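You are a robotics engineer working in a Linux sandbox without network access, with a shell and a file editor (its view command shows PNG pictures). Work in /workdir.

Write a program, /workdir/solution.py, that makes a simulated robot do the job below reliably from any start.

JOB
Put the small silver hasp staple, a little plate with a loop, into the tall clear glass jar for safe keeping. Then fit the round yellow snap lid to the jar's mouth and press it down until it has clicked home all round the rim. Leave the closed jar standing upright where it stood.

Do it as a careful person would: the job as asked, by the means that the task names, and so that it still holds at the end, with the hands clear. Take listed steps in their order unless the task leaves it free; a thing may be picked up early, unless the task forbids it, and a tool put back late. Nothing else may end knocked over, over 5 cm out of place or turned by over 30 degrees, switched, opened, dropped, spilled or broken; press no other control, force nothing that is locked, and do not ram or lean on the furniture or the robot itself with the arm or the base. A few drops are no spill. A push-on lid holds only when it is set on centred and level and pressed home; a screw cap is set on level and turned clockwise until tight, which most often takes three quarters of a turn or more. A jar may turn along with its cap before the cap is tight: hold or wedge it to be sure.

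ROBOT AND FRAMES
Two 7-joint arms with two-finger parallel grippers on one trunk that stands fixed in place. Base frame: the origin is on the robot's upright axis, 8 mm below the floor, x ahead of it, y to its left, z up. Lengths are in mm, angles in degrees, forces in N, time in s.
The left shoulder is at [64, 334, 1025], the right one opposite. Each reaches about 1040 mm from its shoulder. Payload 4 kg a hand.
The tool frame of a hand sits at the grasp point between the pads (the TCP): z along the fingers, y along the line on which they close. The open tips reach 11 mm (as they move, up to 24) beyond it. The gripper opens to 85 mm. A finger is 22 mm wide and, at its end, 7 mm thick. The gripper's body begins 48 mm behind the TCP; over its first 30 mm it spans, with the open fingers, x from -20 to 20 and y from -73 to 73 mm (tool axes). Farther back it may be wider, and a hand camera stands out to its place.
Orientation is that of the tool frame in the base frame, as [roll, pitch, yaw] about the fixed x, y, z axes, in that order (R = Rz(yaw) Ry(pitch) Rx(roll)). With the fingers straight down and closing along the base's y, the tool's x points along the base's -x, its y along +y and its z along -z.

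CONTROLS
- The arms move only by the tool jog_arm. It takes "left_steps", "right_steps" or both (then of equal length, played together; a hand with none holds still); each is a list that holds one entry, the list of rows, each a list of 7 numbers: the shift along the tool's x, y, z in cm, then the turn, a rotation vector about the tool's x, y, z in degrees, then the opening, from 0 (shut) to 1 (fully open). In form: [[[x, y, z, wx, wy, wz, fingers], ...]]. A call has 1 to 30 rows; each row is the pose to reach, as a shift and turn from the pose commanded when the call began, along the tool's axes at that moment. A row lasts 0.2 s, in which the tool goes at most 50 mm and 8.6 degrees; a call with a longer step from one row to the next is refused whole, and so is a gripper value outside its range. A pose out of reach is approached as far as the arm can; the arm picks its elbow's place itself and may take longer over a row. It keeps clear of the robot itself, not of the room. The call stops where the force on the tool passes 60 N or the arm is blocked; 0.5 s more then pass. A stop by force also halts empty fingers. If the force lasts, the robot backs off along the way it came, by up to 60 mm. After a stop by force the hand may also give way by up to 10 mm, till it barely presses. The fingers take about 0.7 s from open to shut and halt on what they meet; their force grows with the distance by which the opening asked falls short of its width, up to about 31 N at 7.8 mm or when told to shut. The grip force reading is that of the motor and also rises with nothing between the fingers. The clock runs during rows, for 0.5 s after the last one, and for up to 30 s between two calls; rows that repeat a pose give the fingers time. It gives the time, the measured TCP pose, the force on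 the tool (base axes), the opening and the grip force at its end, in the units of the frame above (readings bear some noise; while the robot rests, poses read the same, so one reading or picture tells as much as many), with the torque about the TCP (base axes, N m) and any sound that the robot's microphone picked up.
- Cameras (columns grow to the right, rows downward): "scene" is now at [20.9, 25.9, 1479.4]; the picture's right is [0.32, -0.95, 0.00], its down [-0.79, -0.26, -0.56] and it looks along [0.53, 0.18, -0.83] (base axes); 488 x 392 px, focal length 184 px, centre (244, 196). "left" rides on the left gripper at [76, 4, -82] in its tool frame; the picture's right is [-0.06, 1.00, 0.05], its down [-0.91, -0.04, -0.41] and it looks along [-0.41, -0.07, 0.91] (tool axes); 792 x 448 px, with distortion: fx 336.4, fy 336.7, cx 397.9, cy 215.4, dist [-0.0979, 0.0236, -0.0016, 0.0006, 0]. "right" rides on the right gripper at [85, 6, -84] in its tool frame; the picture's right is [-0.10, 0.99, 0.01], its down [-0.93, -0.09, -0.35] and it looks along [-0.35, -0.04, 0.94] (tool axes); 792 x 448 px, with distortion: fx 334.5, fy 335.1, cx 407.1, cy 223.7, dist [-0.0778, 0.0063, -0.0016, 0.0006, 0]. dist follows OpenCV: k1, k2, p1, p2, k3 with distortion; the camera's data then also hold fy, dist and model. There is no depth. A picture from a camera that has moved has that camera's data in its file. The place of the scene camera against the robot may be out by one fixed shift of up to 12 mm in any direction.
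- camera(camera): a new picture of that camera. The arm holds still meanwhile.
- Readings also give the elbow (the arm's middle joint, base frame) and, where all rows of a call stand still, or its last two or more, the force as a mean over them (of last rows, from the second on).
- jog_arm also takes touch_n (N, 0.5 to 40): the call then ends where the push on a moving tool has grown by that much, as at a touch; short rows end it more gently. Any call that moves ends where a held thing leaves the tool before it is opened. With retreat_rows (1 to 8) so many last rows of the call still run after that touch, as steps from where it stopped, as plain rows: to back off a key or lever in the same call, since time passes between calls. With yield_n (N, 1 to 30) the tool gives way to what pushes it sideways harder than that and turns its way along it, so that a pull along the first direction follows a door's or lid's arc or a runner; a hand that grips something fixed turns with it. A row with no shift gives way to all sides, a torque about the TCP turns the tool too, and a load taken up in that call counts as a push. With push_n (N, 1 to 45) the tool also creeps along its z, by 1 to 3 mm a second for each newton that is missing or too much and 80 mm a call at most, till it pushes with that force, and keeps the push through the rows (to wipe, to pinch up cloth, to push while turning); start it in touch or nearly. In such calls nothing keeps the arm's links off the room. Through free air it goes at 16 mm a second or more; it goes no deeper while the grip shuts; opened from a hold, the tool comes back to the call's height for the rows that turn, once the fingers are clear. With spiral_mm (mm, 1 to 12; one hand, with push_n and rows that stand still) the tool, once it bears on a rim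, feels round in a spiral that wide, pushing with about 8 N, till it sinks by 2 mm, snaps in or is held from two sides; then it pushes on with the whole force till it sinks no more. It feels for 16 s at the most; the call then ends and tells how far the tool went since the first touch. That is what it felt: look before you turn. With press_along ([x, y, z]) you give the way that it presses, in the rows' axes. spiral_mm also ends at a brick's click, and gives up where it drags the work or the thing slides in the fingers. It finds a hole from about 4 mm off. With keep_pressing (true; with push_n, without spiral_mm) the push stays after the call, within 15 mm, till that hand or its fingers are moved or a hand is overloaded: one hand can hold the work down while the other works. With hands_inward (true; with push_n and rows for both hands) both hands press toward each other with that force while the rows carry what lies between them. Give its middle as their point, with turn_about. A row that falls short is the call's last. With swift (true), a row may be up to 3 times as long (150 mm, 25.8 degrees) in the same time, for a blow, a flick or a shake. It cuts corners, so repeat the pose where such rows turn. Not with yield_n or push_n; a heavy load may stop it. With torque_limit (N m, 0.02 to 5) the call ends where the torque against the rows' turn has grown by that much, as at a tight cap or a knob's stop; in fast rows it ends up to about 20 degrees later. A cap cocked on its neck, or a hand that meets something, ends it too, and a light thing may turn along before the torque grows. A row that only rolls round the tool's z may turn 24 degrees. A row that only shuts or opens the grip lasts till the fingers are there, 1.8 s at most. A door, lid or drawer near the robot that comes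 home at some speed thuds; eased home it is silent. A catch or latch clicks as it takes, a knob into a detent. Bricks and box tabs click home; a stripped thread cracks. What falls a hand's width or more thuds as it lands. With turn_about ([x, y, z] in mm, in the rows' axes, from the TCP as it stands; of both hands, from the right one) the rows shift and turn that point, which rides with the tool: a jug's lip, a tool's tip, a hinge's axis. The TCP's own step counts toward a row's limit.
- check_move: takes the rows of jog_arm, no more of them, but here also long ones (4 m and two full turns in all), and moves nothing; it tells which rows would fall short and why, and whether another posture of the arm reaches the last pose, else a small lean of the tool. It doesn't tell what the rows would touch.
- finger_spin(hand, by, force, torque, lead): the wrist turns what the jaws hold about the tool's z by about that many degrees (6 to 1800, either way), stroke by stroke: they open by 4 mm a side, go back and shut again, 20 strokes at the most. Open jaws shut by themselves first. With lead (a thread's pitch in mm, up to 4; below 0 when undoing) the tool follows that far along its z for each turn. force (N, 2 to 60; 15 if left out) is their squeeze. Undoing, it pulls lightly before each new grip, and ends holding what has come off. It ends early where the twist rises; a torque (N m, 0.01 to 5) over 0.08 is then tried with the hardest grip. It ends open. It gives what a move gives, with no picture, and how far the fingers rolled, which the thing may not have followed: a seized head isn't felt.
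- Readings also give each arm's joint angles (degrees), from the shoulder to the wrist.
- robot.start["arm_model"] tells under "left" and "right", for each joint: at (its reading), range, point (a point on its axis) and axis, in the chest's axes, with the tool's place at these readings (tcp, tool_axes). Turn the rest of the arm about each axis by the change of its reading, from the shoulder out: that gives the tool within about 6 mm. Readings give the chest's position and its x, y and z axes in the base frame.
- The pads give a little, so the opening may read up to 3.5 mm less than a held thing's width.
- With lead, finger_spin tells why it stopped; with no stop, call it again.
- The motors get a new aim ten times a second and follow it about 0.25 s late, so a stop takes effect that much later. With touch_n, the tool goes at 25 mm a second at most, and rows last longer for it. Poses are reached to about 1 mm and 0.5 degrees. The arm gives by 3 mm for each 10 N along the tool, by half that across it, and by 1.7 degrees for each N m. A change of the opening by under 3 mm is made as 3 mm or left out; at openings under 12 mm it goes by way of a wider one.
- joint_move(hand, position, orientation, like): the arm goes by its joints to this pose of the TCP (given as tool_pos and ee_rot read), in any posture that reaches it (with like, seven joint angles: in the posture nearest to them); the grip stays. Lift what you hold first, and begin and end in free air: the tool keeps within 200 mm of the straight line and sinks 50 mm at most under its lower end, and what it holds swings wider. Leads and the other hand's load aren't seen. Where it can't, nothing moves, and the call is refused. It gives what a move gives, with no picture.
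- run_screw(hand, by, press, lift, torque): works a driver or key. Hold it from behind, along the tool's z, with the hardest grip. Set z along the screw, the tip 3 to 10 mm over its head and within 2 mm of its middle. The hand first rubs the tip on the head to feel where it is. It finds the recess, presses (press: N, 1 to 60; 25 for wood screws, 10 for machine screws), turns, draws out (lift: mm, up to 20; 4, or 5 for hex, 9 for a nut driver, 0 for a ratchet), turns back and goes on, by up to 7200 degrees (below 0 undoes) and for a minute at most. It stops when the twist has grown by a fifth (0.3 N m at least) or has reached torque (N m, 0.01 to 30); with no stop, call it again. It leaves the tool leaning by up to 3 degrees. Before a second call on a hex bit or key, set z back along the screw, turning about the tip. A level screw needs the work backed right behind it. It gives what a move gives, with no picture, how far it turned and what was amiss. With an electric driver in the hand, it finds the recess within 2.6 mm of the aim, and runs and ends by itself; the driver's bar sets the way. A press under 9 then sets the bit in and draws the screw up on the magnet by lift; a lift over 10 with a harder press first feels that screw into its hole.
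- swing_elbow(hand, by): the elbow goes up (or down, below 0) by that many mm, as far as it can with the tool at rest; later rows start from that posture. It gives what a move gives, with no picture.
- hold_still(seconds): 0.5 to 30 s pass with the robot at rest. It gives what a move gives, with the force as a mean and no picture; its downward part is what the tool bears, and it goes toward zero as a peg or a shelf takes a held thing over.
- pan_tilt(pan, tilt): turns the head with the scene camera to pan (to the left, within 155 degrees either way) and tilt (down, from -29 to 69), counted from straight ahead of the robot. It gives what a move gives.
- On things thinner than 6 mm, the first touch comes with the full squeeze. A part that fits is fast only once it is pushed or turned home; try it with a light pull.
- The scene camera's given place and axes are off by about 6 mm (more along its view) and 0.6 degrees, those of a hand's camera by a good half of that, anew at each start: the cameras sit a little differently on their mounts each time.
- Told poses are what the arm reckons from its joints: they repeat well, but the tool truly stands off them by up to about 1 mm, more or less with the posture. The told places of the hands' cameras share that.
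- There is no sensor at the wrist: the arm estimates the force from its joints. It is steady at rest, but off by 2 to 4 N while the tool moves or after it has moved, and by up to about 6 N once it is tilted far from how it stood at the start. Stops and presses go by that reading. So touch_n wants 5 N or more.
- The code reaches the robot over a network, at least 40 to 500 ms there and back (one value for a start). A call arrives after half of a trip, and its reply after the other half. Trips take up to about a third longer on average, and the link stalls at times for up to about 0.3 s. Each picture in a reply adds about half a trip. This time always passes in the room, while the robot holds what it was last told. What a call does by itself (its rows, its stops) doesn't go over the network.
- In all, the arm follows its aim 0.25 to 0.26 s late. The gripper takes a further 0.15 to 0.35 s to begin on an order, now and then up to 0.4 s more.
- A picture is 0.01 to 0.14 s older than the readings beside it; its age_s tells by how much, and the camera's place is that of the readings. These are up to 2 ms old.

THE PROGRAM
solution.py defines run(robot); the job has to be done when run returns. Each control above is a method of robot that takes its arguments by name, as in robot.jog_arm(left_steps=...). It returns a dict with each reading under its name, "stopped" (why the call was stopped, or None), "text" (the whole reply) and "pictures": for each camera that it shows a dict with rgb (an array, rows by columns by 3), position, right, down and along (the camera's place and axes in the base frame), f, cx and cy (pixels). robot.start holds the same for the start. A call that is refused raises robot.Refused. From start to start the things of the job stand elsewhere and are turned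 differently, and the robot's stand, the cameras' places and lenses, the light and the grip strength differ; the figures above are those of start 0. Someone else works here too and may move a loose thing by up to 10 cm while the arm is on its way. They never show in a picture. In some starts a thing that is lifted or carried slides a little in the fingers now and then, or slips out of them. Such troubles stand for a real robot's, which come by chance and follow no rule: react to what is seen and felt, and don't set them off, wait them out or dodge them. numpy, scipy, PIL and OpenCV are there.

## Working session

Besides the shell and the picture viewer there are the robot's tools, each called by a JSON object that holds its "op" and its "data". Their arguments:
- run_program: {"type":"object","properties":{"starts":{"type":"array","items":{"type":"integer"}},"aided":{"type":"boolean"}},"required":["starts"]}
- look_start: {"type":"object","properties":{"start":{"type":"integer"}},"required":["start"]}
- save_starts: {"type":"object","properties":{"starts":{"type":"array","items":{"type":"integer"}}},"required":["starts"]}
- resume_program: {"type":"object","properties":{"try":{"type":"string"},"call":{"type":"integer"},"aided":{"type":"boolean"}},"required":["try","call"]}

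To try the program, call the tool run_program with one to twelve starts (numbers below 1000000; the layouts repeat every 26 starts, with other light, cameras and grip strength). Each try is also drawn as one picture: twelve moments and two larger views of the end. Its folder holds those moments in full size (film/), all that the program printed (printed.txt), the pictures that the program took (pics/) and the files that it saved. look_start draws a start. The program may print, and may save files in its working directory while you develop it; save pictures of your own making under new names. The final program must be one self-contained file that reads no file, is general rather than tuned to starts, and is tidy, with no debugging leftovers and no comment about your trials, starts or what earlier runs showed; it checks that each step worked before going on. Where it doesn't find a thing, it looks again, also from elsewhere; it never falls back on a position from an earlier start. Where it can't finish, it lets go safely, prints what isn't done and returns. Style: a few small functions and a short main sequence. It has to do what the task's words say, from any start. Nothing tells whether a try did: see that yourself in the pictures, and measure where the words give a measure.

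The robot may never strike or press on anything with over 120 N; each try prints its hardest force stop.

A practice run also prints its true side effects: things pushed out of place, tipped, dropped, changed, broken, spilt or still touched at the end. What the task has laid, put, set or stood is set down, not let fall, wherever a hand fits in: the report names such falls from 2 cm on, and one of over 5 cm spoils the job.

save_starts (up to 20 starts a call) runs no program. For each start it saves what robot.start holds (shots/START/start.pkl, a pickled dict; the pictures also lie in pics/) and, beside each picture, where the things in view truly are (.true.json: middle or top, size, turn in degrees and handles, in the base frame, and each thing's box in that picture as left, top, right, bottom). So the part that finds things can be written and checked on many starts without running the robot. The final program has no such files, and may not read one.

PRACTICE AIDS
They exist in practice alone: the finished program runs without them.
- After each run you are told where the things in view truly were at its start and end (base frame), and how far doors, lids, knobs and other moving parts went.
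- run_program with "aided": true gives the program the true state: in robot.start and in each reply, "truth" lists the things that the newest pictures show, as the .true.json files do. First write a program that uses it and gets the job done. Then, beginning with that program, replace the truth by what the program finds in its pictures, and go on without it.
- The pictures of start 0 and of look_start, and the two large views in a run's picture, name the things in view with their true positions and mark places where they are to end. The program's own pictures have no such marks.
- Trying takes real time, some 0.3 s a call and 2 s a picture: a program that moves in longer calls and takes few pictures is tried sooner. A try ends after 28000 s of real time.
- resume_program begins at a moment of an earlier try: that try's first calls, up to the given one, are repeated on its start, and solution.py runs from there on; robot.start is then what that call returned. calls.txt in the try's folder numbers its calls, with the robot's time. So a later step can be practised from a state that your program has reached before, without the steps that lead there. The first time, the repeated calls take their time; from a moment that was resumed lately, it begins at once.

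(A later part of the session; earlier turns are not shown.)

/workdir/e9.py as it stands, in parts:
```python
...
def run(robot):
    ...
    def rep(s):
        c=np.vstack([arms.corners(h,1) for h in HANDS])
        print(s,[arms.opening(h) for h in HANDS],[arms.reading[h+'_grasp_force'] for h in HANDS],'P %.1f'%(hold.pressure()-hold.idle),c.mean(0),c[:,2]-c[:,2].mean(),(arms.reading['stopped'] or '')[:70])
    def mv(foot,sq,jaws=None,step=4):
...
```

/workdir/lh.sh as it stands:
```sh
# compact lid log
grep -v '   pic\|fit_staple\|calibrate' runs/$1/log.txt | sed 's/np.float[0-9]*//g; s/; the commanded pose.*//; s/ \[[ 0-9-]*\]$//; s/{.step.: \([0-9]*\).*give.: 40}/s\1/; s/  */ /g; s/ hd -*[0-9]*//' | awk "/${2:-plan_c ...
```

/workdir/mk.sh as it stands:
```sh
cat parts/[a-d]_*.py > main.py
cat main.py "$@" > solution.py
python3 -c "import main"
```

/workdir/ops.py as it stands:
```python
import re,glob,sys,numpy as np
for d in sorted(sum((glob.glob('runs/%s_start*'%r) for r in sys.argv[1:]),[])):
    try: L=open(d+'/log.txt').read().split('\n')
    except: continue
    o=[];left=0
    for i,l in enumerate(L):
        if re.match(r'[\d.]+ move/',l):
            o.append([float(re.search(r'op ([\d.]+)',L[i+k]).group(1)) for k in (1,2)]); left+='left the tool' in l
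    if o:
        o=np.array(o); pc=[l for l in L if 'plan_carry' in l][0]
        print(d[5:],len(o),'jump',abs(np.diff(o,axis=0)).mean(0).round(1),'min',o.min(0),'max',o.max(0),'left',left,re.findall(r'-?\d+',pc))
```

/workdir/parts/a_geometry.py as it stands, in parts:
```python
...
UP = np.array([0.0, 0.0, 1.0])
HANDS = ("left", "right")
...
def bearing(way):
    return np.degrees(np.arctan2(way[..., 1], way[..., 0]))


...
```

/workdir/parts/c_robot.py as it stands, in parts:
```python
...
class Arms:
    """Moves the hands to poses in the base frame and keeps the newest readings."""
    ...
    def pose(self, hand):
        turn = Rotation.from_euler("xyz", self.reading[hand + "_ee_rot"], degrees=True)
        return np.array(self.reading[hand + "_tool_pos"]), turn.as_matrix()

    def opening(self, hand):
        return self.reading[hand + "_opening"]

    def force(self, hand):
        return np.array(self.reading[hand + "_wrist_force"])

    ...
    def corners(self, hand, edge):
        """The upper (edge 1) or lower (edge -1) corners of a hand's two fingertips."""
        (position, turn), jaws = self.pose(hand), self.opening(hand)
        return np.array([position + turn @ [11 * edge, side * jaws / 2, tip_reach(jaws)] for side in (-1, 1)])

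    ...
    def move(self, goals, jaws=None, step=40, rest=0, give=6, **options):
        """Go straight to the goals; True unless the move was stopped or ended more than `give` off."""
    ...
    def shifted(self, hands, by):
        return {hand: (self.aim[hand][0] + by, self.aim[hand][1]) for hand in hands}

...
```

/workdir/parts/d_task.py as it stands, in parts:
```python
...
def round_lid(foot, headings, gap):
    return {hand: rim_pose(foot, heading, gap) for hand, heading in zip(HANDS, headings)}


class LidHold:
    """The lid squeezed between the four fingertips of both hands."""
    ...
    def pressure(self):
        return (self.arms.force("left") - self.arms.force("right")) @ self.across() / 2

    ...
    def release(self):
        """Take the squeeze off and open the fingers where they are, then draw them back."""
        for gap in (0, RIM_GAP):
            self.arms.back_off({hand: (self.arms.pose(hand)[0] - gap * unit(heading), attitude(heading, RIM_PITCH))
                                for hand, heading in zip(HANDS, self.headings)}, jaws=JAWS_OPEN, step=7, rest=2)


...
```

{"op": "run_program", "data": {"starts": [40,41,42,43,44,46,47,49,50,37]}}

```text
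start 40: the program ran to its end; ended at 291 s after 108 calls; force stops 0; side effects: none; picture: runs/023_start40/film.png
truly, at the start (base frame, mm): hasp staple middle [746.0, 101.0, 794.0], turned 71.0 degrees; glass storage jar middle [748.0, -51.0, 865.0], turned -40.0 degrees; lid middle [632.0, -251.0, 796.0], turned -87.0 degrees
truly, at the end (base frame, mm): hasp staple middle [749.0, -49.0, 799.0], turned 62.0 degrees; glass storage jar middle [747.0, -47.0, 865.0], turned -39.0 degrees; steel backing bar middle [877.0, 486.0, 797.0], turned -94.0 degrees; small tin middle [689.0, 714.0, 813.0], turned -94.0 degrees; sheet offcut middle [812.0, -660.0, 788.0], turned -102.0 degrees; black hinge middle [791.0, -709.0, 792.0], turned -121.0 degrees; spare bolt guide middle [950.0, -546.0, 788.0], turned 161.0 degrees; front bolt guide middle [975.0, -579.0, 831.0], slid to 41.4 (shut 29.0, open 85.0); rivet snap middle [910.0, -645.0, 798.0], turned 145.0 degrees; spare bolt guide middle [978.0, -503.0, 788.0], turned 1.0 degrees; spare bolt guide middle [969.0, -639.0, 845.0], turned -73.0 degrees; front bolt guide middle [977.0, -589.0, 816.0], slid to 29.0 (shut 29.0, open 85.0); lid middle [747.0, -47.0, 950.0], turned -81.0 degrees; spare bolt guide middle [999.0, -568.0, 820.0], turned -16.0 degrees; front bolt guide middle [970.0, -660.0, 839.0], slid to 46.4 (shut 29.0, open 85.0); sliding bolt middle [1005.0, -624.0, 837.0], turned 165.0 degrees
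truly, parts that move: hinge leaf turns from 0 (shut) to -180 (open) degrees: 0 at the start, 0 to 0 on the way, 0 at the end; hinge leaf turns from 0 (shut) to -180 (open) degrees: 0 at the start, 0 to 0 on the way, 0 at the end; front bolt guide slides from 29 (shut) to 85 (open) mm: 41.4 at the start, 29 to 46.4 on the way, 46.4 at the end
stow_staple: the staple is not seen where it was sought
Done: the staple is in the jar and the lid has snapped home.

start 41: the program ran to its end; ended at 252 s after 103 calls; force stops 0; side effects: none; picture: runs/023_start41/film.png
truly, at the start (base frame, mm): hasp staple middle [834.0, 14.0, 795.0], turned 70.0 degrees; glass storage jar middle [775.0, 97.0, 866.0], turned 85.0 degrees
truly, at the end (base frame, mm): hasp staple middle [775.0, 123.0, 800.0], turned 123.0 degrees; glass storage jar middle [777.0, 96.0, 866.0], turned 85.0 degrees; small tin middle [781.0, 670.0, 814.0], turned -97.0 degrees; steel backing bar middle [956.0, 432.0, 798.0], turned -97.0 degrees; lid middle [777.0, 96.0, 951.0], turned -101.0 degrees; sheet offcut middle [832.0, -708.0, 789.0], turned -105.0 degrees; old punched disc middle [847.0, 207.0, 785.0], turned -65.0 degrees; punched disc middle [839.0, 189.0, 785.0], turned 31.0 degrees; old punched disc middle [870.0, 210.0, 785.0], turned -28.0 degrees; old punched disc middle [897.0, 226.0, 785.0], turned -60.0 degrees; spare bolt guide middle [976.0, -602.0, 789.0], turned -22.0 degrees; punched disc middle [945.0, 271.0, 785.0], turned -66.0 degrees; front bolt guide middle [999.0, -636.0, 832.0], slid to 41.4 (shut 29.0, open 85.0); spare bolt guide middle [1006.0, -560.0, 789.0], turned -2.0 degrees; punched disc middle [957.0, 272.0, 785.0], turned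 -34.0 degrees; rivet snap middle [931.0, -698.0, 799.0], turned 142.0 degrees
truly, parts that move: left drawer slides from 0 (shut) to 330 (open) mm: 0 at the start, 0 to 0 on the way, 0 at the end; front bolt guide slides from 29 (shut) to 85 (open) mm: 41.4 at the start, 41.4 to 41.4 on the way, 41.4 at the end
stow_staple: the staple was not heard to land
Done: the staple is in the jar and the lid has snapped home.

start 42: the program ran to its end; ended at 434 s after 138 calls; force stops 0; side effects: none; picture: runs/023_start42/film.png
truly, at the start (base frame, mm): hasp staple middle [744.0, 329.0, 791.0], turned -129.0 degrees; glass storage jar middle [778.0, 100.0, 863.0], turned -119.0 degrees
truly, at the end (base frame, mm): hasp staple middle [792.0, 96.0, 796.0], turned 73.0 degrees; glass storage jar middle [777.0, 99.0, 863.0], turned -118.0 degrees; steel backing bar middle [814.0, 591.0, 794.0], turned -84.0 degrees; hinge leaf middle [820.0, -625.0, 787.0], turned to 0.0 degrees (shut 0.0, open -180.0); black hinge middle [849.0, -598.0, 787.0], turned -141.0 degrees; hinge leaf middle [836.0, -614.0, 787.0], turned to 0.0 degrees (shut 0.0, open -180.0); black hinge middle [822.0, -626.0, 785.0], turned -135.0 degrees; hinge leaf middle [851.0, -600.0, 785.0], turned to 0.0 degrees (shut 0.0, open -180.0); black hinge middle [838.0, -615.0, 785.0], turned -133.0 degrees; hinge leaf middle [849.0, -624.0, 790.0], turned to 0.0 degrees (shut 0.0, open -180.0); black hinge middle [850.0, -622.0, 789.0], turned -39.0 degrees; sheet offcut middle [940.0, -550.0, 786.0], turned -92.0 degrees; lid middle [777.0, 99.0, 948.0], turned -87.0 degrees; hinge leaf middle [954.0, -562.0, 784.0], turned to 0.0 degrees (shut 0.0, open -180.0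); small tin middle [591.0, 785.0, 811.0], turned -84.0 degrees; hinge leaf middle [957.0, -582.0, 793.0], turned to 0.0 degrees (shut 0.0, open -180.0)
truly, parts that move: hinge leaf turns from 0 (shut) to -180 (open) degrees: 0 at the start, 0 to 0 on the way, 0 at the end; hinge leaf turns from 0 (shut) to -180 (open) degrees: 0 at the start, 0 to 0 on the way, 0 at the end; hinge leaf turns from 0 (shut) to -180 (open) degrees: 0 at the start, 0 to 0 on the way, 0 at the end; hinge leaf turns from 0 (shut) to -180 (open) degrees: -86.9 at the start, -86.9 to -86.9 on the way, -86.9 at the end; hinge leaf turns from 0 (shut) to -180 (open) degrees: -58.3 at the start, -58.3 to -58.3 on the way, -58.3 at the end; hinge leaf turns from 0 (shut) to -180 (open) degrees: 0 at the start, 0 to 0 on the way, 0 at the end; hinge leaf turns from 0 (shut) to -180 (open) degrees: -17.6 at the start, -17.6 to -17.6 on the way, -17.6 at the end; hinge leaf turns from 0 (shut) to -180 (open) degrees: 0 at the start, 0 to 0 on the way, 0 at the end
stow_staple: the staple is not seen where it was sought
stow_staple: stopped in row 3 (left hand): the held thing left the tool; the commanded pose is now the measured one
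Done: the staple is in the jar and the lid has snapped home.

start 43: the program ran to its end; ended at 253 s after 87 calls; force stops 0; side effects: none; picture: runs/023_start43/film.png
truly, at the start (base frame, mm): hasp staple middle [825.0, 279.0, 782.0], turned -18.0 degrees; glass storage jar middle [697.0, 202.0, 853.0], turned 17.0 degrees
truly, at the end (base frame, mm): hasp staple middle [669.0, 207.0, 786.0], turned 81.0 degrees; glass storage jar middle [697.0, 202.0, 853.0], turned 17.0 degrees; lid middle [697.0, 202.0, 938.0], turned -95.0 degrees; small tin middle [734.0, 731.0, 801.0], turned -92.0 degrees; steel backing bar middle [929.0, 508.0, 784.0], turned -92.0 degrees; old punched disc middle [893.0, 295.0, 772.0], turned 12.0 degrees; old punched disc middle [907.0, 307.0, 771.0], turned -16.0 degrees; punched disc middle [921.0, 329.0, 771.0], turned -28.0 degrees; old punched disc middle [916.0, 319.0, 771.0], turned -53.0 degrees; punched disc middle [884.0, 274.0, 772.0], turned -36.0 degrees; sheet offcut middle [899.0, -639.0, 776.0], turned -100.0 degrees; old punched disc middle [935.0, 335.0, 772.0], turned -8.0 degrees; old punched disc middle [917.0, 303.0, 772.0], turned 91.0 degrees; old punched disc middle [900.0, 278.0, 772.0], turned -54.0 degrees; punched disc middle [930.0, 320.0, 772.0], turned -12.0 degrees; punched disc middle [925.0, 310.0, 772.0], turned 112.0 degrees
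truly, parts that move: hinge leaf turns from 0 (shut) to -180 (open) degrees: 0 at the start, 0 to 0 on the way, 0 at the end; hinge leaf turns from 0 (shut) to -180 (open) degrees: -86.4 at the start, -86.4 to -86.4 on the way, -86.4 at the end; hinge leaf turns from 0 (shut) to -180 (open) degrees: 0 at the start, 0 to 0 on the way, 0 at the end; hinge leaf turns from 0 (shut) to -180 (open) degrees: 0 at the start, 0 to 0 on the way, 0 at the end; hinge leaf turns from 0 (shut) to -180 (open) degrees: 0 at the start, 0 to 0 on the way, 0 at the end; left drawer slides from 0 (shut) to 330 (open) mm: 0 at the start, 0 to 0 on the way, 0 at the end; hinge leaf turns from 0 (shut) to -180 (open) degrees: 0 at the start, 0 to 0 on the way, 0 at the end; front bolt guide slides from 29 (shut) to 85 (open) mm: 29 at the start, 29 to 29.2 on the way, 29.2 at the end
Done: the staple is in the jar and the lid has snapped home.

start 44: the program ran to its end; ended at 369 s after 139 calls; force stops 0; side effects: none; picture: runs/023_start44/film.png
truly, at the start (base frame, mm): hasp staple middle [751.0, 5.0, 796.0], turned -73.0 degrees; glass storage jar middle [752.0, -78.0, 868.0], turned -136.0 degrees
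truly, at the end (base frame, mm): hasp staple middle [762.0, -83.0, 801.0], turned 4.0 degrees; glass storage jar middle [752.0, -77.0, 868.0], turned -135.0 degrees; small tin middle [711.0, 706.0, 816.0], turned -93.0 degrees; steel backing bar middle [901.0, 479.0, 800.0], turned -93.0 degrees; sheet offcut middle [845.0, -667.0, 791.0], turned -101.0 degrees; lid middle [752.0, -77.0, 953.0], turned -46.0 degrees; rivet snap middle [943.0, -651.0, 800.0], turned 145.0 degrees; spare bolt guide middle [982.0, -552.0, 790.0], turned -18.0 degrees; front bolt guide middle [1007.0, -585.0, 834.0], slid to 41.4 (shut 29.0, open 85.0); spare bolt guide middle [1010.0, -509.0, 791.0], turned 2.0 degrees; spare bolt guide middle [1002.0, -645.0, 847.0], turned -73.0 degrees; front bolt guide middle [1010.0, -594.0, 819.0], slid to 29.0 (shut 29.0, open 85.0)
truly, parts that move: hinge leaf turns from 0 (shut) to -180 (open) degrees: 0 at the start, 0 to 0 on the way, 0 at the end; hinge leaf turns from 0 (shut) to -180 (open) degrees: 0 at the start, 0 to 0 on the way, 0 at the end; hinge leaf turns from 0 (shut) to -180 (open) degrees: -86.7 at the start, -86.7 to -86.7 on the way, -86.7 at the end; hinge leaf turns from 0 (shut) to -180 (open) degrees: 0 at the start, 0 to 0 on the way, 0 at the end; hinge leaf turns from 0 (shut) to -180 (open) degrees: 0 at the start, 0 to 0 on the way, 0 at the end; hinge leaf turns from 0 (shut) to -180 (open) degrees: 0 at the start, 0 to 0 on the way, 0 at the end; hinge leaf turns from 0 (shut) to -180 (open) degrees: -20.3 at the start, -20.3 to -20.3 on the way, -20.3 at the end; front bolt guide slides from 29 (shut) to 85 (open) mm: 41.4 at the start, 29 to 41.4 on the way, 29 at the end
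close_jar: the lid is not between the hands
Done: the staple is in the jar and the lid has snapped home.

start 46: the program ran to its end; ended at 223 s after 89 calls; force stops 0; side effects: none; picture: runs/023_start46/film.png
truly, at the start (base frame, mm): hasp staple middle [650.0, 44.0, 783.0], turned 41.0 degrees; glass storage jar middle [749.0, -152.0, 854.0], turned -99.0 degrees; lid middle [628.0, -311.0, 785.0], turned -94.0 degrees
truly, at the end (base frame, mm): hasp staple middle [772.0, -169.0, 789.0], turned 54.0 degrees; glass storage jar middle [748.0, -152.0, 854.0], turned -99.0 degrees; lid middle [748.0, -152.0, 939.0], turned -91.0 degrees; steel backing bar middle [858.0, 448.0, 785.0], turned -94.0 degrees; small tin middle [671.0, 678.0, 802.0], turned -94.0 degrees; rivet middle [948.0, -469.0, 774.0], turned -88.0 degrees; spare bolt guide middle [926.0, -584.0, 777.0], turned 161.0 degrees; front bolt guide middle [951.0, -617.0, 820.0], slid to 41.4 (shut 29.0, open 85.0); spare bolt guide middle [954.0, -541.0, 777.0], turned 1.0 degrees; rivet snap middle [885.0, -682.0, 787.0], turned 144.0 degrees; spare bolt guide middle [975.0, -606.0, 809.0], turned -16.0 degrees; ball-pein hammer middle [915.0, -517.0, 785.0], turned 35.0 degrees; sliding bolt middle [981.0, -662.0, 826.0], turned 164.0 degrees; rivet middle [994.0, -506.0, 774.0], turned 53.0 degrees; rivet middle [998.0, -544.0, 774.0], turned -7.0 degrees; sliding bolt middle [991.0, -653.0, 804.0], turned 94.0 degrees
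truly, parts that move: left drawer slides from 0 (shut) to 330 (open) mm: 0 at the start, 0 to 0 on the way, 0 at the end; front bolt guide slides from 29 (shut) to 85 (open) mm: 41.4 at the start, 29 to 41.4 on the way, 41.4 at the end; hinge leaf turns from 0 (shut) to -180 (open) degrees: 0 at the start, 0 to 0 on the way, 0 at the end; hinge leaf turns from 0 (shut) to -180 (open) degrees: 0 at the start, 0 to 0 on the way, 0 at the end; rear bolt guide slides from -85 (shut) to -21 (open) mm: -72.1 at the start, -72.1 to -72.1 on the way, -72.1 at the end; hinge leaf turns from 0 (shut) to -180 (open) degrees: 0 at the start, 0 to 0 on the way, 0 at the end
Done: the staple is in the jar and the lid has snapped home.

start 47: the program ran to its end; ended at 225 s after 86 calls; force stops 0; side effects: none; picture: runs/023_start47/film.png
truly, at the start (base frame, mm): hasp staple middle [688.0, 129.0, 790.0], turned 109.0 degrees; glass storage jar middle [769.0, -27.0, 861.0], turned 78.0 degrees
truly, at the end (base frame, mm): hasp staple middle [787.0, -38.0, 795.0], turned 63.0 degrees; glass storage jar middle [768.0, -28.0, 861.0], turned 78.0 degrees; small tin middle [710.0, 702.0, 809.0], turned -94.0 degrees; steel backing bar middle [896.0, 472.0, 792.0], turned -94.0 degrees; sheet offcut middle [821.0, -673.0, 784.0], turned -102.0 degrees; spare bolt guide middle [961.0, -560.0, 784.0], turned 161.0 degrees; front bolt guide middle [985.0, -594.0, 827.0], slid to 41.4 (shut 29.0, open 85.0); rivet middle [983.0, -446.0, 781.0], turned -89.0 degrees; rivet snap middle [920.0, -659.0, 794.0], turned 144.0 degrees; spare bolt guide middle [989.0, -518.0, 784.0], turned 1.0 degrees; front bolt guide middle [988.0, -603.0, 812.0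], slid to 29.0 (shut 29.0, open 85.0); spare bolt guide middle [1009.0, -582.0, 816.0], turned -16.0 degrees; lid middle [768.0, -28.0, 946.0], turned -92.0 degrees; sliding bolt middle [1015.0, -639.0, 833.0], turned 164.0 degrees; ball-pein hammer middle [949.0, -493.0, 791.0], turned 35.0 degrees
truly, parts that move: hinge leaf turns from 0 (shut) to -180 (open) degrees: 0 at the start, 0 to 0 on the way, 0 at the end; hinge leaf turns from 0 (shut) to -180 (open) degrees: 0 at the start, 0 to 0 on the way, 0 at the end; left drawer slides from 0 (shut) to 330 (open) mm: 0 at the start, 0 to 0 on the way, 0 at the end; front bolt guide slides from 29 (shut) to 85 (open) mm: 41.4 at the start, 29 to 41.4 on the way, 29 at the end; hinge leaf turns from 0 (shut) to -180 (open) degrees: -14 at the start, -14 to -14 on the way, -14 at the end; hinge leaf turns from 0 (shut) to -180 (open) degrees: -86.9 at the start, -86.9 to -86.9 on the way, -86.9 at the end; hinge leaf turns from 0 (shut) to -180 (open) degrees: 0 at the start, 0 to 0 on the way, 0 at the end
Done: the staple is in the jar and the lid has snapped home.

start 49: the program ran to its end; ended at 210 s after 86 calls; force stops 0; side effects: none; picture: runs/023_start49/film.png
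truly, at the start (base frame, mm): hasp staple middle [584.0, 113.0, 787.0], turned 57.0 degrees; glass storage jar middle [603.0, 30.0, 859.0], turned 80.0 degrees
truly, at the end (base frame, mm): hasp staple middle [573.0, 47.0, 791.0], turned 60.0 degrees; glass storage jar middle [601.0, 29.0, 859.0], turned 79.0 degrees; steel backing bar middle [851.0, 489.0, 791.0], turned -92.0 degrees; small tin middle [654.0, 710.0, 807.0], turned -92.0 degrees; old punched disc middle [830.0, 313.0, 777.0], turned -22.0 degrees; old punched disc middle [828.0, 301.0, 777.0], turned -9.0 degrees; punched disc middle [854.0, 327.0, 777.0], turned -61.0 degrees; punched disc middle [844.0, 309.0, 777.0], turned -27.0 degrees; old punched disc middle [840.0, 299.0, 777.0], turned -52.0 degrees; punched disc middle [866.0, 330.0, 777.0], turned -29.0 degrees; old punched disc middle [783.0, 256.0, 777.0], turned 21.0 degrees; punched disc middle [822.0, 281.0, 777.0], turned -76.0 degrees; punched disc middle [808.0, 271.0, 777.0], turned -35.0 degrees; old punched disc middle [858.0, 316.0, 777.0], turned -8.0 degrees; old punched disc middle [831.0, 287.0, 777.0], turned -15.0 degrees; punched disc middle [879.0, 335.0, 777.0], turned -33.0 degrees
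truly, parts that move: left drawer slides from 0 (shut) to 330 (open) mm: 0 at the start, 0 to 0 on the way, 0 at the end; front bolt guide slides from 29 (shut) to 85 (open) mm: 41.4 at the start, 29 to 41.4 on the way, 41.4 at the end; hinge leaf turns from 0 (shut) to -180 (open) degrees: 0 at the start, 0 to 0 on the way, 0 at the end; hinge leaf turns from 0 (shut) to -180 (open) degrees: 0 at the start, 0 to 0 on the way, 0 at the end; hinge leaf turns from 0 (shut) to -180 (open) degrees: 0 at the start, 0 to 0 on the way, 0 at the end; hinge leaf turns from 0 (shut) to -180 (open) degrees: -85.9 at the start, -85.9 to -85.9 on the way, -85.9 at the end; hinge leaf turns from 0 (shut) to -180 (open) degrees: -19.8 at the start, -19.8 to -19.8 on the way, -19.8 at the end
Done: the staple is in the jar and the lid has snapped home.

start 50: the program ran to its end; ended at 361 s after 129 calls; force stops 0; side effects: none; picture: runs/023_start50/film.png
truly, at the start (base frame, mm): hasp staple middle [642.0, 42.0, 792.0], turned -89.0 degrees; glass storage jar middle [779.0, 12.0, 863.0], turned -10.0 degrees
truly, at the end (base frame, mm): hasp staple middle [798.0, 23.0, 797.0], turned -60.0 degrees; glass storage jar middle [777.0, 11.0, 863.0], turned -6.0 degrees; steel backing bar middle [861.0, 567.0, 795.0], turned -86.0 degrees; small tin middle [645.0, 769.0, 811.0], turned -86.0 degrees; sheet offcut middle [944.0, -577.0, 786.0], turned -94.0 degrees; hinge leaf middle [959.0, -590.0, 785.0], turned to 0.0 degrees (shut 0.0, open -180.0); hinge leaf middle [962.0, -612.0, 796.0], turned to 0.0 degrees (shut 0.0, open -180.0); black hinge middle [961.0, -591.0, 782.0], turned -126.0 degrees; black hinge middle [963.0, -614.0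, 794.0], turned -136.0 degrees; hinge leaf middle [979.0, -625.0, 790.0], turned to -44.4 degrees (shut 0.0, open -180.0); black hinge middle [978.0, -624.0, 782.0], turned -152.0 degrees
truly, parts that move: hinge leaf turns from 0 (shut) to -180 (open) degrees: 0 at the start, 0 to 0 on the way, 0 at the end; hinge leaf turns from 0 (shut) to -180 (open) degrees: 0 at the start, 0 to 0 on the way, 0 at the end; hinge leaf turns from 0 (shut) to -180 (open) degrees: -14.2 at the start, -14.2 to -14.2 on the way, -14.2 at the end; hinge leaf turns from 0 (shut) to -180 (open) degrees: -86.7 at the start, -86.7 to -86.7 on the way, -86.7 at the end; hinge leaf turns from 0 (shut) to -180 (open) degrees: 0 at the start, 0 to 0 on the way, 0 at the end; hinge leaf turns from 0 (shut) to -180 (open) degrees: -58.8 at the start, -58.8 to -58.8 on the way, -58.8 at the end; hinge leaf turns from 0 (shut) to -180 (open) degrees: 0 at the start, 0 to 0 on the way, 0 at the end; hinge leaf turns from 0 (shut) to -180 (open) degrees: 0 at the start, 0 to 0 on the way, 0 at the end
stow_staple: the staple is not seen where it was sought
close_jar: the jar seems to have moved
Done: the staple is in the jar and the lid has snapped home.

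start 37: the program ran to its end; ended at 329 s after 108 calls; force stops 0; side effects: none; picture: runs/023_start37/film.png
truly, at the start (base frame, mm): hasp staple middle [712.0, 135.0, 786.0], turned -56.0 degrees; glass storage jar middle [591.0, -30.0, 857.0], turned -179.0 degrees
truly, at the end (base frame, mm): hasp staple middle [586.0, -26.0, 791.0], turned -125.0 degrees; glass storage jar middle [591.0, -30.0, 857.0], turned -179.0 degrees; old punched disc middle [804.0, 418.0, 775.0], turned -51.0 degrees; punched disc middle [803.0, 401.0, 775.0], turned -51.0 degrees; old punched disc middle [795.0, 387.0, 775.0], turned -21.0 degrees; punched disc middle [812.0, 411.0, 775.0], turned -1.0 degrees; old punched disc middle [819.0, 423.0, 775.0], turned -85.0 degrees; steel backing bar middle [829.0, 557.0, 788.0], turned -90.0 degrees; old punched disc middle [813.0, 396.0, 775.0], turned -44.0 degrees; old punched disc middle [803.0, 379.0, 775.0], turned -48.0 degrees; punched disc middle [799.0, 369.0, 775.0], turned -59.0 degrees; punched disc middle [830.0, 426.0, 775.0], turned -61.0 degrees; old punched disc middle [766.0, 332.0, 775.0], turned -30.0 degrees; old punched disc middle [815.0, 381.0, 775.0], turned 160.0 degrees; punched disc middle [830.0, 411.0, 775.0], turned -78.0 degrees; punched disc middle [799.0, 358.0, 775.0], turned -47.0 degrees
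truly, parts that move: hinge leaf turns from 0 (shut) to -180 (open) degrees: -86.7 at the start, -86.7 to -86.7 on the way, -86.7 at the end; hinge leaf turns from 0 (shut) to -180 (open) degrees: 0 at the start, 0 to 0 on the way, 0 at the end; hinge leaf turns from 0 (shut) to -180 (open) degrees: 0 at the start, 0 to 0 on the way, 0 at the end; hinge leaf turns from 0 (shut) to -180 (open) degrees: -14.2 at the start, -14.2 to -14.2 on the way, -14.2 at the end; hinge leaf turns from 0 (shut) to -180 (open) degrees: 0 at the start, 0 to 0 on the way, 0 at the end; left drawer slides from 0 (shut) to 330 (open) mm: 0 at the start, 0 to 0 on the way, 0 at the end; front bolt guide slides from 29 (shut) to 85 (open) mm: 41.4 at the start, 29 to 46.4 on the way, 41.4 at the end
Done: the staple is in the jar and the lid has snapped home.
```

```bash
cd /workdir && python3 ops.py 023; sh lh.sh 023_start44 plan_carry 26 | cut -c1-220 | tail -n +8; grep -h check_jar runs/023_*/log.txt | tr -d '[]' | awk '$3>0.3{printf "%.2f/%.2f ",$2/$3,$3}'
```

```text
023_start37 11 jump [0.5 0.4] min [81.5 80. ] max [85.4 84.2] left 0 ['-42', '114', '-42', '114']
023_start40 10 jump [0.2 0.4] min [79.9 81.7] max [82.1 85.3] left 0 ['-84', '84', '-84', '84']
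023_start41 11 jump [0.  0.1] min [81.2 80.8] max [81.5 81.5] left 0 ['-81', '84', '-84', '81']
023_start42 10 jump [0.6 1. ] min [76.3 72.8] max [81.5 81.5] left 0 ['-75', '87', '-84', '78']
023_start43 11 jump [0.  0.1] min [85.4 84.6] max [85.4 85.4] left 0 ['-81', '87', '-81', '87']
023_start44 16 jump [1.3 1.9] min [74.5 71.8] max [81.9 81.9] left 1 ['-78', '90', '-78', '90']
023_start46 12 jump [0.  0.1] min [81.3 81.3] max [81.7 82.1] left 0 ['-84', '84', '-84', '84']
023_start47 10 jump [0. 0.] min [81.6 81.6] max [81.6 81.6] left 0 ['-84', '84', '-84', '84']
023_start49 11 jump [0.3 0.8] min [81.9 81.9] max [84. 86.] left 0 ['-54', '105', '-54', '105']
023_start50 11 jump [0.4 0.4] min [78.8 78. ] max [82.  81.6] left 0 ['-81', '87', '-84', '84']
165.0 reach_round_lid/fit_lid/close_jar {'step': 4, 'rest': 2} True  | err [-0.1 -0.1 -0.4] F [0.2, 0.4, -0.8] op 80.3 | err [0.1 0. 0.5] F [-0.9, -1.3, -0.3] op 80.3
166.5 move/fit_lid/close_jar (80, 4) True  | err [ 1.3 3.3 -0.4] F [-1.7, 5.9, -0.1] op 81.1 | err [ 2.4 -6.1 0.1] F [0.7, -7.4, -1.2] op 81.1 felt [ 686.2 -294.27 785.67] squeeze 12.8 pressure 6.0 idle 0.8 trim 0.2
168.4 move/fit_lid/close_jar (80, 4) True  | err [ 1.8 6.7 -0.7] F [-3.5, 11.0, 0.3] op 81.9 | err [ 3.6 -10.7 0.7] F [2.1, -11.6, -1.1] op 81.9 felt [ 687.19 -294.88 785.94] squeeze 14.8 pressure 10.7 idle 0.8 trim 0.5
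170.1 move/fit_lid/close_jar (74, 4) True  | err [ 2.5 8.2 -0.7] F [-4.6, 13.5, 1.5] op 81.9 | err [ 4.4 -14.4 1.4] F [3.2, -15.0, -0.5] op 80.3 felt [ 688.36 -295.13 786.09] squeeze 14.8 pressure 13.8 idle 0.8 trim 0.7
172.2 move/fit_lid/close_jar (74, 4) True  | err [ 2.7 9. -3.1] F [-4.6, 14.2, -0.5] op 81.5 | err [ 4.9 -14. 0.5] F [4.1, -15.1, -0.4] op 80.3 felt [ 688.76 -294.71 804.41] squeeze 14.8 pressure 14.2 idle 0.8 trim 1.3
175.7 move/carry/fit_lid (None, 15) False stopped in row 13 (right hand): the held thing left the tool | err [ 4.1 13. -1.2] F [1.9, 3.1, 0.7] op 76.4 | err [ 6.3 -22.8 0.9] F [-0.9, -2.7, -0.2] op 71.8 felt [ 691.8 -295
177.0 move/carry/fit_lid (None, 15) True ['heard: thud'] | err [-1.7 -1.9 -0.4] F [0.7, 0.8, 1.6] op 74.5 | err [-1.4 4.3 0.4] F [-1.4, 0.0, -1.0] op 74.9
178.2 back_off/release {'jaws': 85, 'step': 7, 'rest': 2} True  | err [-0.9 -2.1 0.4] F [1.1, 1.1, 2.5] op 85.0 | err [-1.3 4.2 -0.1] F [-1.4, 0.0, -0.9] op 85.0
179.6 back_off/release {'jaws': 85, 'step': 7, 'rest': 2} True  | err [-1.6 -1.8 0. ] F [1.0, -0.2, 2.1] op 85.0 | err [-1.2 4.6 0. ] F [-1.6, 0.2, 0.4] op 85.0
180.6 back_off/rise {'step': 20} True  | err [-1. -2. 0.1] F [0.9, 0.2, 0.3] op 85.0 | err [-1.1 4.8 0.1] F [-1.8, 0.1, -0.4] op 85.0
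 search jar_evidence survey [751.88 -77.81 785.06] 0.77
 search lid_evidence match_lid/survey [ 772.19 -266.25 785.06] 0.65
 search lid_evidence match_lid/survey [764.38 -92.19 931.81] 0.11
 plan_slide slide_lid/close_jar [ 716.19 -266.25 785.06]
 plan_reach slide_lid/close_jar ('right', 5, array([ 0.42, -0. , -0.91]))
239.4 slide_lid/close_jar {'jaws': 0} True  | err [0.1 0.2 0.2] F [-0.6, 0.0, 1.2] op 0.0 | err [-0.2 1.1 1. ] F [-0.6, -1.0, -0.5] op 0.0
248.3 slide_lid/close_jar {'step': 10, 'touch_n': 10} True  | err [0.2 0.5 0.6] F [-0.9, -1.5, -0.2] op 0.0
250.7 slide_lid/close_jar {'step': 2, 'touch_n': 6} False stopped in row 9 (right hand): the force on the tool changed by as much as was asked | err [ 0.2 -0.2 16.6] F [-2.1, -0.5, -0.2] op 0.0
251.9 slide_lid/close_jar s3 True  | err [0.7 0. 7.9] F [-5.0, -0.8, 8.5] op 0.0
0.66/1.00 0.45/2.00 0.46/2.00 0.69/0.94 0.90/2.00 0.96/1.50 0.92/1.00 0.90/1.00 0.95/0.62 0.98/1.44 0.97/1.00 0.98/1.00 0.80/1.69 0.87/1.19 0.91/1.81 0.81/1.00 0.79/1.00 0.61/0.69 0.89/1.03 0.96/1.53 0.90/1.53 0.91/1.91 0.82/1.00 0.79/1.00 0.78/1.00 0.83/1.00 0.68/1.22 0.58/1.00 0.57/1.00 0.64/0.69 0.83/2.00 0.72/1.00 0.67/1.00 0.67/0.75 0.93/1.78 0.69/2.00 0.72/2.00 1.00/0.34 0.90/2.00 0.93/2.00 0.94/1.00 0.92/1.00 0.18/0.84 0.20/0.84 
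```

```bash
cd /workdir && sh lh.sh 023_start42 plan_carry 18 | cut -c1-200 | tail -n +9;  grep " 17[025]\." runs/023_start44/calls.txt; for s in 42 44 50; do grep -h "left the tool" runs/023_start$s/log.txt | cut -c1-100; done; grep -A1 -h "pick_staple.*jaws.: 0\|lower_into\|rise/pick" runs/023_start4[24]/log.txt | grep -o "op [0-9.]*" | tr '\n' ' '
```

```text
377.1 move/fit_lid/close_jar (80, 4) True  | err [1.4 4.8 0.4] F [-2.0, 4.4, -0.6] op 81.2 | err [ 2.3 -6.9 -0.1] F [5.1, -6.9, -0.7] op 81.2 felt [ 723.87 -147.68 780.9 ] squeeze 12.8 pressure 6.0 id
378.8 move/fit_lid/close_jar (80, 4) True  | err [1.9 8.7 0.4] F [-3.3, 10.1, 0.9] op 81.5 | err [ 3.5 -11.8 0.1] F [6.9, -11.9, -2.4] op 81.5 felt [ 724.76 -148.15 780.99] squeeze 14.3 pressure 11.5 
380.3 move/fit_lid/close_jar (74, 4) True  | err [ 4.7 15.3 1. ] F [-2.6, 17.8, 3.6] op 78.0 | err [ 6.4 -17.6 1.7] F [6.8, -19.2, -0.4] op 73.1 felt [ 728.21 -145.62 780.57] squeeze 11.4 pressure 18.
382.8 move/fit_lid/close_jar (74, 4) True  | err [ 3.4 12.2 -2.9] F [-0.7, 15.7, -3.2] op 77.7 | err [ 4.7 -15.2 0.2] F [3.6, -15.1, -1.3] op 73.1 felt [ 726.76 -146.07 797.78] squeeze 10.4 pressure 1
386.5 move/carry/fit_lid (None, 15) True  | err [ 3.1 11.7 -2.9] F [-1.3, 15.2, -1.7] op 77.7 | err [ 4.2 -14.1 0.3] F [6.5, -15.8, 0.2] op 73.1 felt [ 726.38 -145.84 967.85] squeeze 9.3 pressure 15.8
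389.7 move/carry/fit_lid (None, 15) True  | err [ 4. 12.3 -2. ] F [2.9, 13.0, -3.3] op 76.6 | err [ 3.4 -12.1 -0.8] F [3.6, -13.4, 1.4] op 72.8 felt [754.72 -21.57 967.6 ] squeeze 9.3 pressure 13.2 id
392.9 move/carry/fit_lid (None, 15) True  | err [ 4.4 13.2 -0.4] F [4.7, 11.3, -1.8] op 76.3 | err [ 3.1 -11.1 -1.3] F [-0.7, -12.9, 0.2] op 72.8 felt [782.79 102.53 968.17] squeeze 10.4 pressure 12.2
395.2 move/centre/set_lid_on (None, 5) True  | err [ 4.6 14.4 0.1] F [5.6, 15.0, -0.8] op 76.3 | err [ 3.2 -12.2 -1.8] F [0.5, -16.5, -2.6] op 72.8 felt [783.04 102.52 948.66] squeeze 9.2 pressure 15.
396.9 move/centre/set_lid_on (None, 5) True  | err [ 4.3 13.5 0.6] F [6.4, 13.3, 0.3] op 76.3 | err [ 3.4 -11. -2. ] F [-1.3, -14.3, -2.6] op 72.8 felt [778.08 100.15 951.06] squeeze 9.2 pressure 14.0
400.6 move/set_lid_on/fit_lid (None, 2) True  | err [ 5.1 13.5 7.1] F [4.7, 12.3, 7.1] op 76.3 | err [ 3.7 -11. 4.7] F [-0.9, -14.1, 2.6] op 72.8 felt [778.64 100.16 935.8 ] squeeze 9.2 pressure 13.3 
60 170.1 s jog_arm
61 172.2 s jog_arm
62 175.7 s jog_arm
181.0 lower_into_jar/stow_staple {'step': 20} False stopped in row 3 (left hand): the held thing lef
175.7 move/carry/fit_lid (None, 15) False stopped in row 13 (right hand): the held thing left the to
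op 2.1 op 85.0 op 0.0 op 2.1 op 85.0 op 2.1 op 2.1 op 16.1 op 17.9 op 85.0 op 17.9 op 17.9 op 32.4 
```

```bash
cd /workdir && cat > e10.py <<'E'


def run(robot):
    np.set_printoptions(precision=1, suppress=True, linewidth=200)
    arms = Arms(robot); arms.jaws=dict.fromkeys(HANDS,74)
    def tr(h):
        return [(t['centre'],t['tilt'],t['yaw']) for t in robot.camera(camera=h).get('truth') if t['name']=='lid']
    def rep():
        c=np.vstack([arms.corners(h,1) for h in HANDS])
        print(arms.reading['clock'],[arms.opening(h) for h in HANDS],[arms.reading[h+'_grasp_force'] for h in HANDS],'P %.1f'%((arms.force('left')-arms.force('right'))[1]/2),c.mean(0),tr('left'),(arms.reading['stopped'] or '')[:40])
    rep()
    for d in (60,60,45,0,-45,45,-60,-60):
        arms.move(arms.shifted(HANDS,d*UP),step=15,give=40); rep()
E
sh mk.sh e10.py
```

```text
(no output)
```

{"op": "resume_program", "data": {"try": "023_start44", "call": 61, "aided": true}}

```text
start 44: the program ran to its end; ended at 186 s after 17 calls; force stops 0; side effects: jar/cap is still touched; picture: runs/024_start44/film.png
truly, at the start (base frame, mm): hasp staple middle [751.0, 5.0, 796.0], turned -73.0 degrees; glass storage jar middle [752.0, -78.0, 868.0], turned -136.0 degrees
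truly, at the end (base frame, mm): glass storage jar middle [752.0, -78.0, 868.0], turned -136.0 degrees; lid middle [690.0, -296.0, 860.0], turned -55.0 degrees; rivet middle [1003.0, -437.0, 788.0], turned -86.0 degrees; sheet offcut middle [845.0, -667.0, 791.0], turned -101.0 degrees; spare bolt guide middle [1010.0, -509.0, 791.0], turned 2.0 degrees; ball-pein hammer middle [970.0, -485.0, 798.0], turned 36.0 degrees; hole punch middle [1088.0, -168.0, 795.0], turned -5.0 degrees; sliding bolt middle [1038.0, -629.0, 839.0], turned 165.0 degrees; sliding bolt middle [1048.0, -621.0, 818.0], turned 94.0 degrees; front bolt guide middle [1112.0, -468.0, 792.0], slid to 84.0 (shut 29.0, open 85.0)
truly, parts that move: hinge leaf turns from 0 (shut) to -180 (open) degrees: 0 at the start, 0 to 0 on the way, 0 at the end; hinge leaf turns from 0 (shut) to -180 (open) degrees: -86.7 at the start, -86.7 to -86.7 on the way, -86.7 at the end; hinge leaf turns from 0 (shut) to -180 (open) degrees: 0 at the start, 0 to 0 on the way, 0 at the end; hinge leaf turns from 0 (shut) to -180 (open) degrees: 0 at the start, 0 to 0 on the way, 0 at the end; hinge leaf turns from 0 (shut) to -180 (open) degrees: -20.3 at the start, -20.3 to -20.3 on the way, -20.3 at the end; hinge leaf turns from 0 (shut) to -180 (open) degrees: 0 at the start, 0 to 0 on the way, 0 at the end; hinge leaf turns from 0 (shut) to -180 (open) degrees: -58.5 at the start, -58.5 to -58.5 on the way, -58.5 at the end; left drawer slides from 0 (shut) to 330 (open) mm: 0 at the start, 0 to 0 on the way, 0 at the end
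172.2 [81.5, 80.3] [69.5, 58.5] P 14.6 [ 685.2 -295.4  822.4] [([689.0, -294.0, 817.0], 1, -52.0)] 
173.9 [81.5, 80.3] [68.9, 58.2] P 15.2 [ 685.4 -295.6  882.9] [([689.0, -294.0, 877.0], 1, -52.0)] 
176.3 [76.8, 76.0] [22.9, 18.3] P 21.0 [ 686.3 -296.8  941.7] [([691.0, -296.0, 936.0], 1, -55.0)] 
177.8 [76.8, 75.7] [22.8, 17.7] P 19.9 [ 686.4 -296.3  986.1] [([691.0, -295.0, 981.0], 0, -55.0)] 
178.7 [76.8, 75.7] [22.4, 17.6] P 19.4 [ 686.3 -296.6  986.4] [([691.0, -296.0, 981.0], 0, -55.0)] 
181.0 [76.8, 76.0] [22.6, 17.6] P 19.8 [ 686.9 -296.9  942.3] [([691.0, -296.0, 937.0], 0, -55.0)] 
182.5 [76.8, 76.0] [22.8, 16.7] P 20.6 [ 686.7 -296.6  986.8] [([691.0, -296.0, 981.0], 0, -55.0)] 
184.1 [76.8, 76.0] [22.7, 16.6] P 20.1 [ 686.7 -296.9  926.9] [([691.0, -296.0, 921.0], 1, -55.0)] 
185.8 [76.8, 76.0] [22.7, 15.6] P 20.4 [ 686.  -296.8  866.6] [([690.0, -296.0, 860.0], 1, -55.0)]
```

```bash
cd /workdir && cat > e11.py <<'E'


def run(robot):
    np.set_printoptions(precision=1, suppress=True, linewidth=200)
    arms = Arms(robot); arms.jaws=dict.fromkeys(HANDS,80)
    def tr():
        return [(t['centre'],t['tilt'],t['yaw']) for t in robot.camera(camera='left').get('truth') if t['name']=='lid'][0]
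    def rep():
        print('%.0f/%.0f g%.0f/%.0f P%.0f%s'%(*[arms.opening(h) for h in HANDS],*[arms.reading[h+'_grasp_force'] for h in HANDS],hold.pressure()-hold.idle,'!' if arms.reading['stopped'] else ''),end=' | ')
    hd=np.array([bearing(arms.pose(h)[1][:,2]) for h in HANDS]).round()
    _f=LidHold.feel
    def f(self): rep(); return _f(self)
    LidHold.feel=f
    for pinch in (80,77):
        L=np.array(tr()[0])-12.6*UP
        arms.move(round_lid(L,hd,1),jaws=80,step=4,rest=2)
        hold=LidHold(arms,hd)
        for lift,j in ((0,80),(0,80),(0,pinch),(20,pinch)): hold.move(L+lift*UP,4,j)
        for d in ((0,0,190),(0,60,190),(0,0,30),(0,0,190),(0,0,30)): felt=hold.move(L+d,15)
        print('\n',pinch,felt+12.6*UP,tr())
        hold.move(L,4); hold.release(); print(L,tr())
E
sh mk.sh e11.py; for r in 023_start44 023_start42 022_start0 022_start10; do t=$(grep "reach_round_lid.*'rest': 2" runs/$r/log.txt | head -1 | cut -d' ' -f1); grep " $t s" runs/$r/calls.txt; done
```

```text
57 165.0 s jog_arm
108 375.1 s jog_arm
57 165.6 s jog_arm
57 163.1 s jog_arm
```

{"op": "resume_program", "data": {"try": "023_start44", "call": 57, "aided": true}}

```text
start 44: the program crashed; ended at 188 s after 11 calls; force stops 0; side effects: none; picture: runs/025_start44/film.png
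truly, at the start (base frame, mm): hasp staple middle [751.0, 5.0, 796.0], turned -73.0 degrees; glass storage jar middle [752.0, -78.0, 868.0], turned -136.0 degrees
truly, at the end (base frame, mm): hasp staple middle [762.0, -85.0, 801.0], turned 3.0 degrees; glass storage jar middle [752.0, -78.0, 868.0], turned -136.0 degrees; lid middle [699.0, -294.0, 798.0], turned -48.0 degrees; rivet middle [1003.0, -437.0, 788.0], turned -86.0 degrees; ball-pein hammer middle [970.0, -485.0, 798.0], turned 36.0 degrees; sheet offcut middle [845.0, -667.0, 791.0], turned -101.0 degrees
truly, parts that move: hinge leaf turns from 0 (shut) to -180 (open) degrees: 0 at the start, 0 to 0 on the way, 0 at the end; hinge leaf turns from 0 (shut) to -180 (open) degrees: -86.7 at the start, -86.7 to -86.7 on the way, -86.7 at the end; hinge leaf turns from 0 (shut) to -180 (open) degrees: 0 at the start, 0 to 0 on the way, 0 at the end; hinge leaf turns from 0 (shut) to -180 (open) degrees: 0 at the start, 0 to 0 on the way, 0 at the end; hinge leaf turns from 0 (shut) to -180 (open) degrees: -20.3 at the start, -20.3 to -20.3 on the way, -20.3 at the end; hinge leaf turns from 0 (shut) to -180 (open) degrees: 0 at the start, 0 to 0 on the way, 0 at the end; hinge leaf turns from 0 (shut) to -180 (open) degrees: -58.5 at the start, -58.5 to -58.5 on the way, -58.5 at the end; left drawer slides from 0 (shut) to 330 (open) mm: 0 at the start, 0 to 0 on the way, 0 at the end
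82/81 g5/4 P6 | 82/82 g20/20 P11 | 82/82 g20/20 P13 | 82/82 g20/20 P14 | 86/80 g8/10 P12 | 85/80 g42/11 P13 | 85/81 g41/14 P13 | 81/80 g12/13 P4! | 80/84 g0/2 P-1! | Traceback (most recent call last):
  File "<frozen runpy>", line 203, in _run_module_as_main
  File "<frozen runpy>", line 88, in _run_code
  File "solution.py", line 813, in run
    for d in ((0,0,190),(0,60,190),(0,0,30),(0,0,190),(0,0,30)): felt=hold.move(L+d,15)
                                                                      ~~~~~~~~~^^^^^^^^
  File "solution.py", line 642, in move
    felt = self.feel()
  File "solution.py", line 806, in f
    def f(self): rep(); return _f(self)
                               ~~^^^^^^
  File "solution.py", line 630, in feel
    raise Setback("the lid is not between the hands")
<run_path>.Setback: the lid is not between the hands
```

{"op": "resume_program", "data": {"try": "023_start42", "call": 108, "aided": true}}

```text
start 42: the program crashed; ended at 398 s after 9 calls; force stops 0; side effects: none; picture: runs/026_start42/film.png
truly, at the start (base frame, mm): hasp staple middle [744.0, 329.0, 791.0], turned -129.0 degrees; glass storage jar middle [778.0, 100.0, 863.0], turned -119.0 degrees
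truly, at the end (base frame, mm): glass storage jar middle [778.0, 100.0, 863.0], turned -119.0 degrees; lid middle [719.0, -150.0, 793.0], turned -72.0 degrees; hole punch middle [1101.0, -19.0, 790.0], turned 3.0 degrees; ball-pein hammer middle [1034.0, -350.0, 793.0], turned 45.0 degrees; sheet offcut middle [940.0, -550.0, 786.0], turned -92.0 degrees
truly, parts that move: hinge leaf turns from 0 (shut) to -180 (open) degrees: 0 at the start, 0 to 0 on the way, 0 at the end; hinge leaf turns from 0 (shut) to -180 (open) degrees: 0 at the start, 0 to 0 on the way, 0 at the end; hinge leaf turns from 0 (shut) to -180 (open) degrees: -58.3 at the start, -58.3 to -58.3 on the way, -58.3 at the end; hinge leaf turns from 0 (shut) to -180 (open) degrees: 0 at the start, 0 to 0 on the way, 0 at the end; hinge leaf turns from 0 (shut) to -180 (open) degrees: -53.9 at the start, -53.9 to -53.9 on the way, -53.9 at the end; left drawer slides from 0 (shut) to 330 (open) mm: 0 at the start, 0 to 0 on the way, 0 at the end
81/81 g5/4 P7 | 82/82 g9/7 P11 | 82/82 g17/9 P14 | 82/82 g17/10 P13 | 86/79 g10/9 P12 | 82/79 g16/10 P15 | 78/80 g0/0 P1! | Traceback (most recent call last):
  File "<frozen runpy>", line 203, in _run_module_as_main
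  File "<frozen runpy>", line 88, in _run_code
  File "solution.py", line 813, in run
    for d in ((0,0,190),(0,60,190),(0,0,30),(0,0,190),(0,0,30)): felt=hold.move(L+d,15)
                                                                      ~~~~~~~~~^^^^^^^^
  File "solution.py", line 642, in move
    felt = self.feel()
  File "solution.py", line 806, in f
    def f(self): rep(); return _f(self)
                               ~~^^^^^^
  File "solution.py", line 630, in feel
    raise Setback("the lid is not between the hands")
<run_path>.Setback: the lid is not between the hands
```

{"op": "resume_program", "data": {"try": "022_start0", "call": 57, "aided": true}}

```text
start 0: the program ran to its end; ended at 229 s after 32 calls; force stops 0; side effects: none; picture: runs/027_start0/film.png
truly, at the start (base frame, mm): hasp staple middle [734.0, 145.0, 798.0], turned 78.0 degrees; glass storage jar middle [607.0, 160.0, 870.0], turned 164.0 degrees
truly, at the end (base frame, mm): glass storage jar middle [607.0, 160.0, 870.0], turned 164.0 degrees; lid middle [719.0, -159.0, 800.0], turned -78.0 degrees; hole punch middle [1089.0, -21.0, 797.0], turned 5.0 degrees; ball-pein hammer middle [1028.0, -353.0, 800.0], turned 46.0 degrees; rivet snap middle [1031.0, -521.0, 802.0], turned 155.0 degrees
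truly, parts that move: hinge leaf turns from 0 (shut) to -180 (open) degrees: 0 at the start, 0 to 0 on the way, 0 at the end; hinge leaf turns from 0 (shut) to -180 (open) degrees: 0 at the start, 0 to 0 on the way, 0 at the end; hinge leaf turns from 0 (shut) to -180 (open) degrees: -86.8 at the start, -86.8 to -86.8 on the way, -86.8 at the end; hinge leaf turns from 0 (shut) to -180 (open) degrees: -58.8 at the start, -58.8 to -58.8 on the way, -58.8 at the end; hinge leaf turns from 0 (shut) to -180 (open) degrees: 0 at the start, 0 to 0 on the way, 0 at the end; left drawer slides from 0 (shut) to 330 (open) mm: 0 at the start, 0 to 0 on the way, 0 at the end; hinge leaf turns from 0 (shut) to -180 (open) degrees: 0 at the start, 0 to 0 on the way, 0 at the end
78/85 g7/5 P6 | 82/85 g17/18 P9 | 82/85 g17/17 P12 | 86/84 g18/17 P10 | 86/84 g18/18 P15 | 86/84 g18/18 P14 | 86/84 g18/17 P14 | 86/84 g17/17 P15 | 86/84 g17/17 P15 | 
 80 [ 717.3 -156.1  830. ] ([717.0, -157.0, 830.0], 2, -79.0)
86/84 g17/17 P14 | [ 713.  -156.   787.4] ([717.0, -158.0, 800.0], 0, -79.0)
78/85 g8/3 P5 | 82/85 g17/18 P10 | 82/83 g17/19 P13 | 82/83 g16/19 P14 | 82/83 g17/19 P14 | 82/83 g16/18 P15 | 82/83 g16/17 P13 | 82/83 g16/18 P15 | 82/83 g16/18 P13 | 
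 77 [ 720.7 -160.   829.4] ([721.0, -160.0, 829.0], 1, -79.0)
82/83 g18/18 P13 | [ 717.  -158.   787.4] ([719.0, -159.0, 800.0], 0, -78.0)
```

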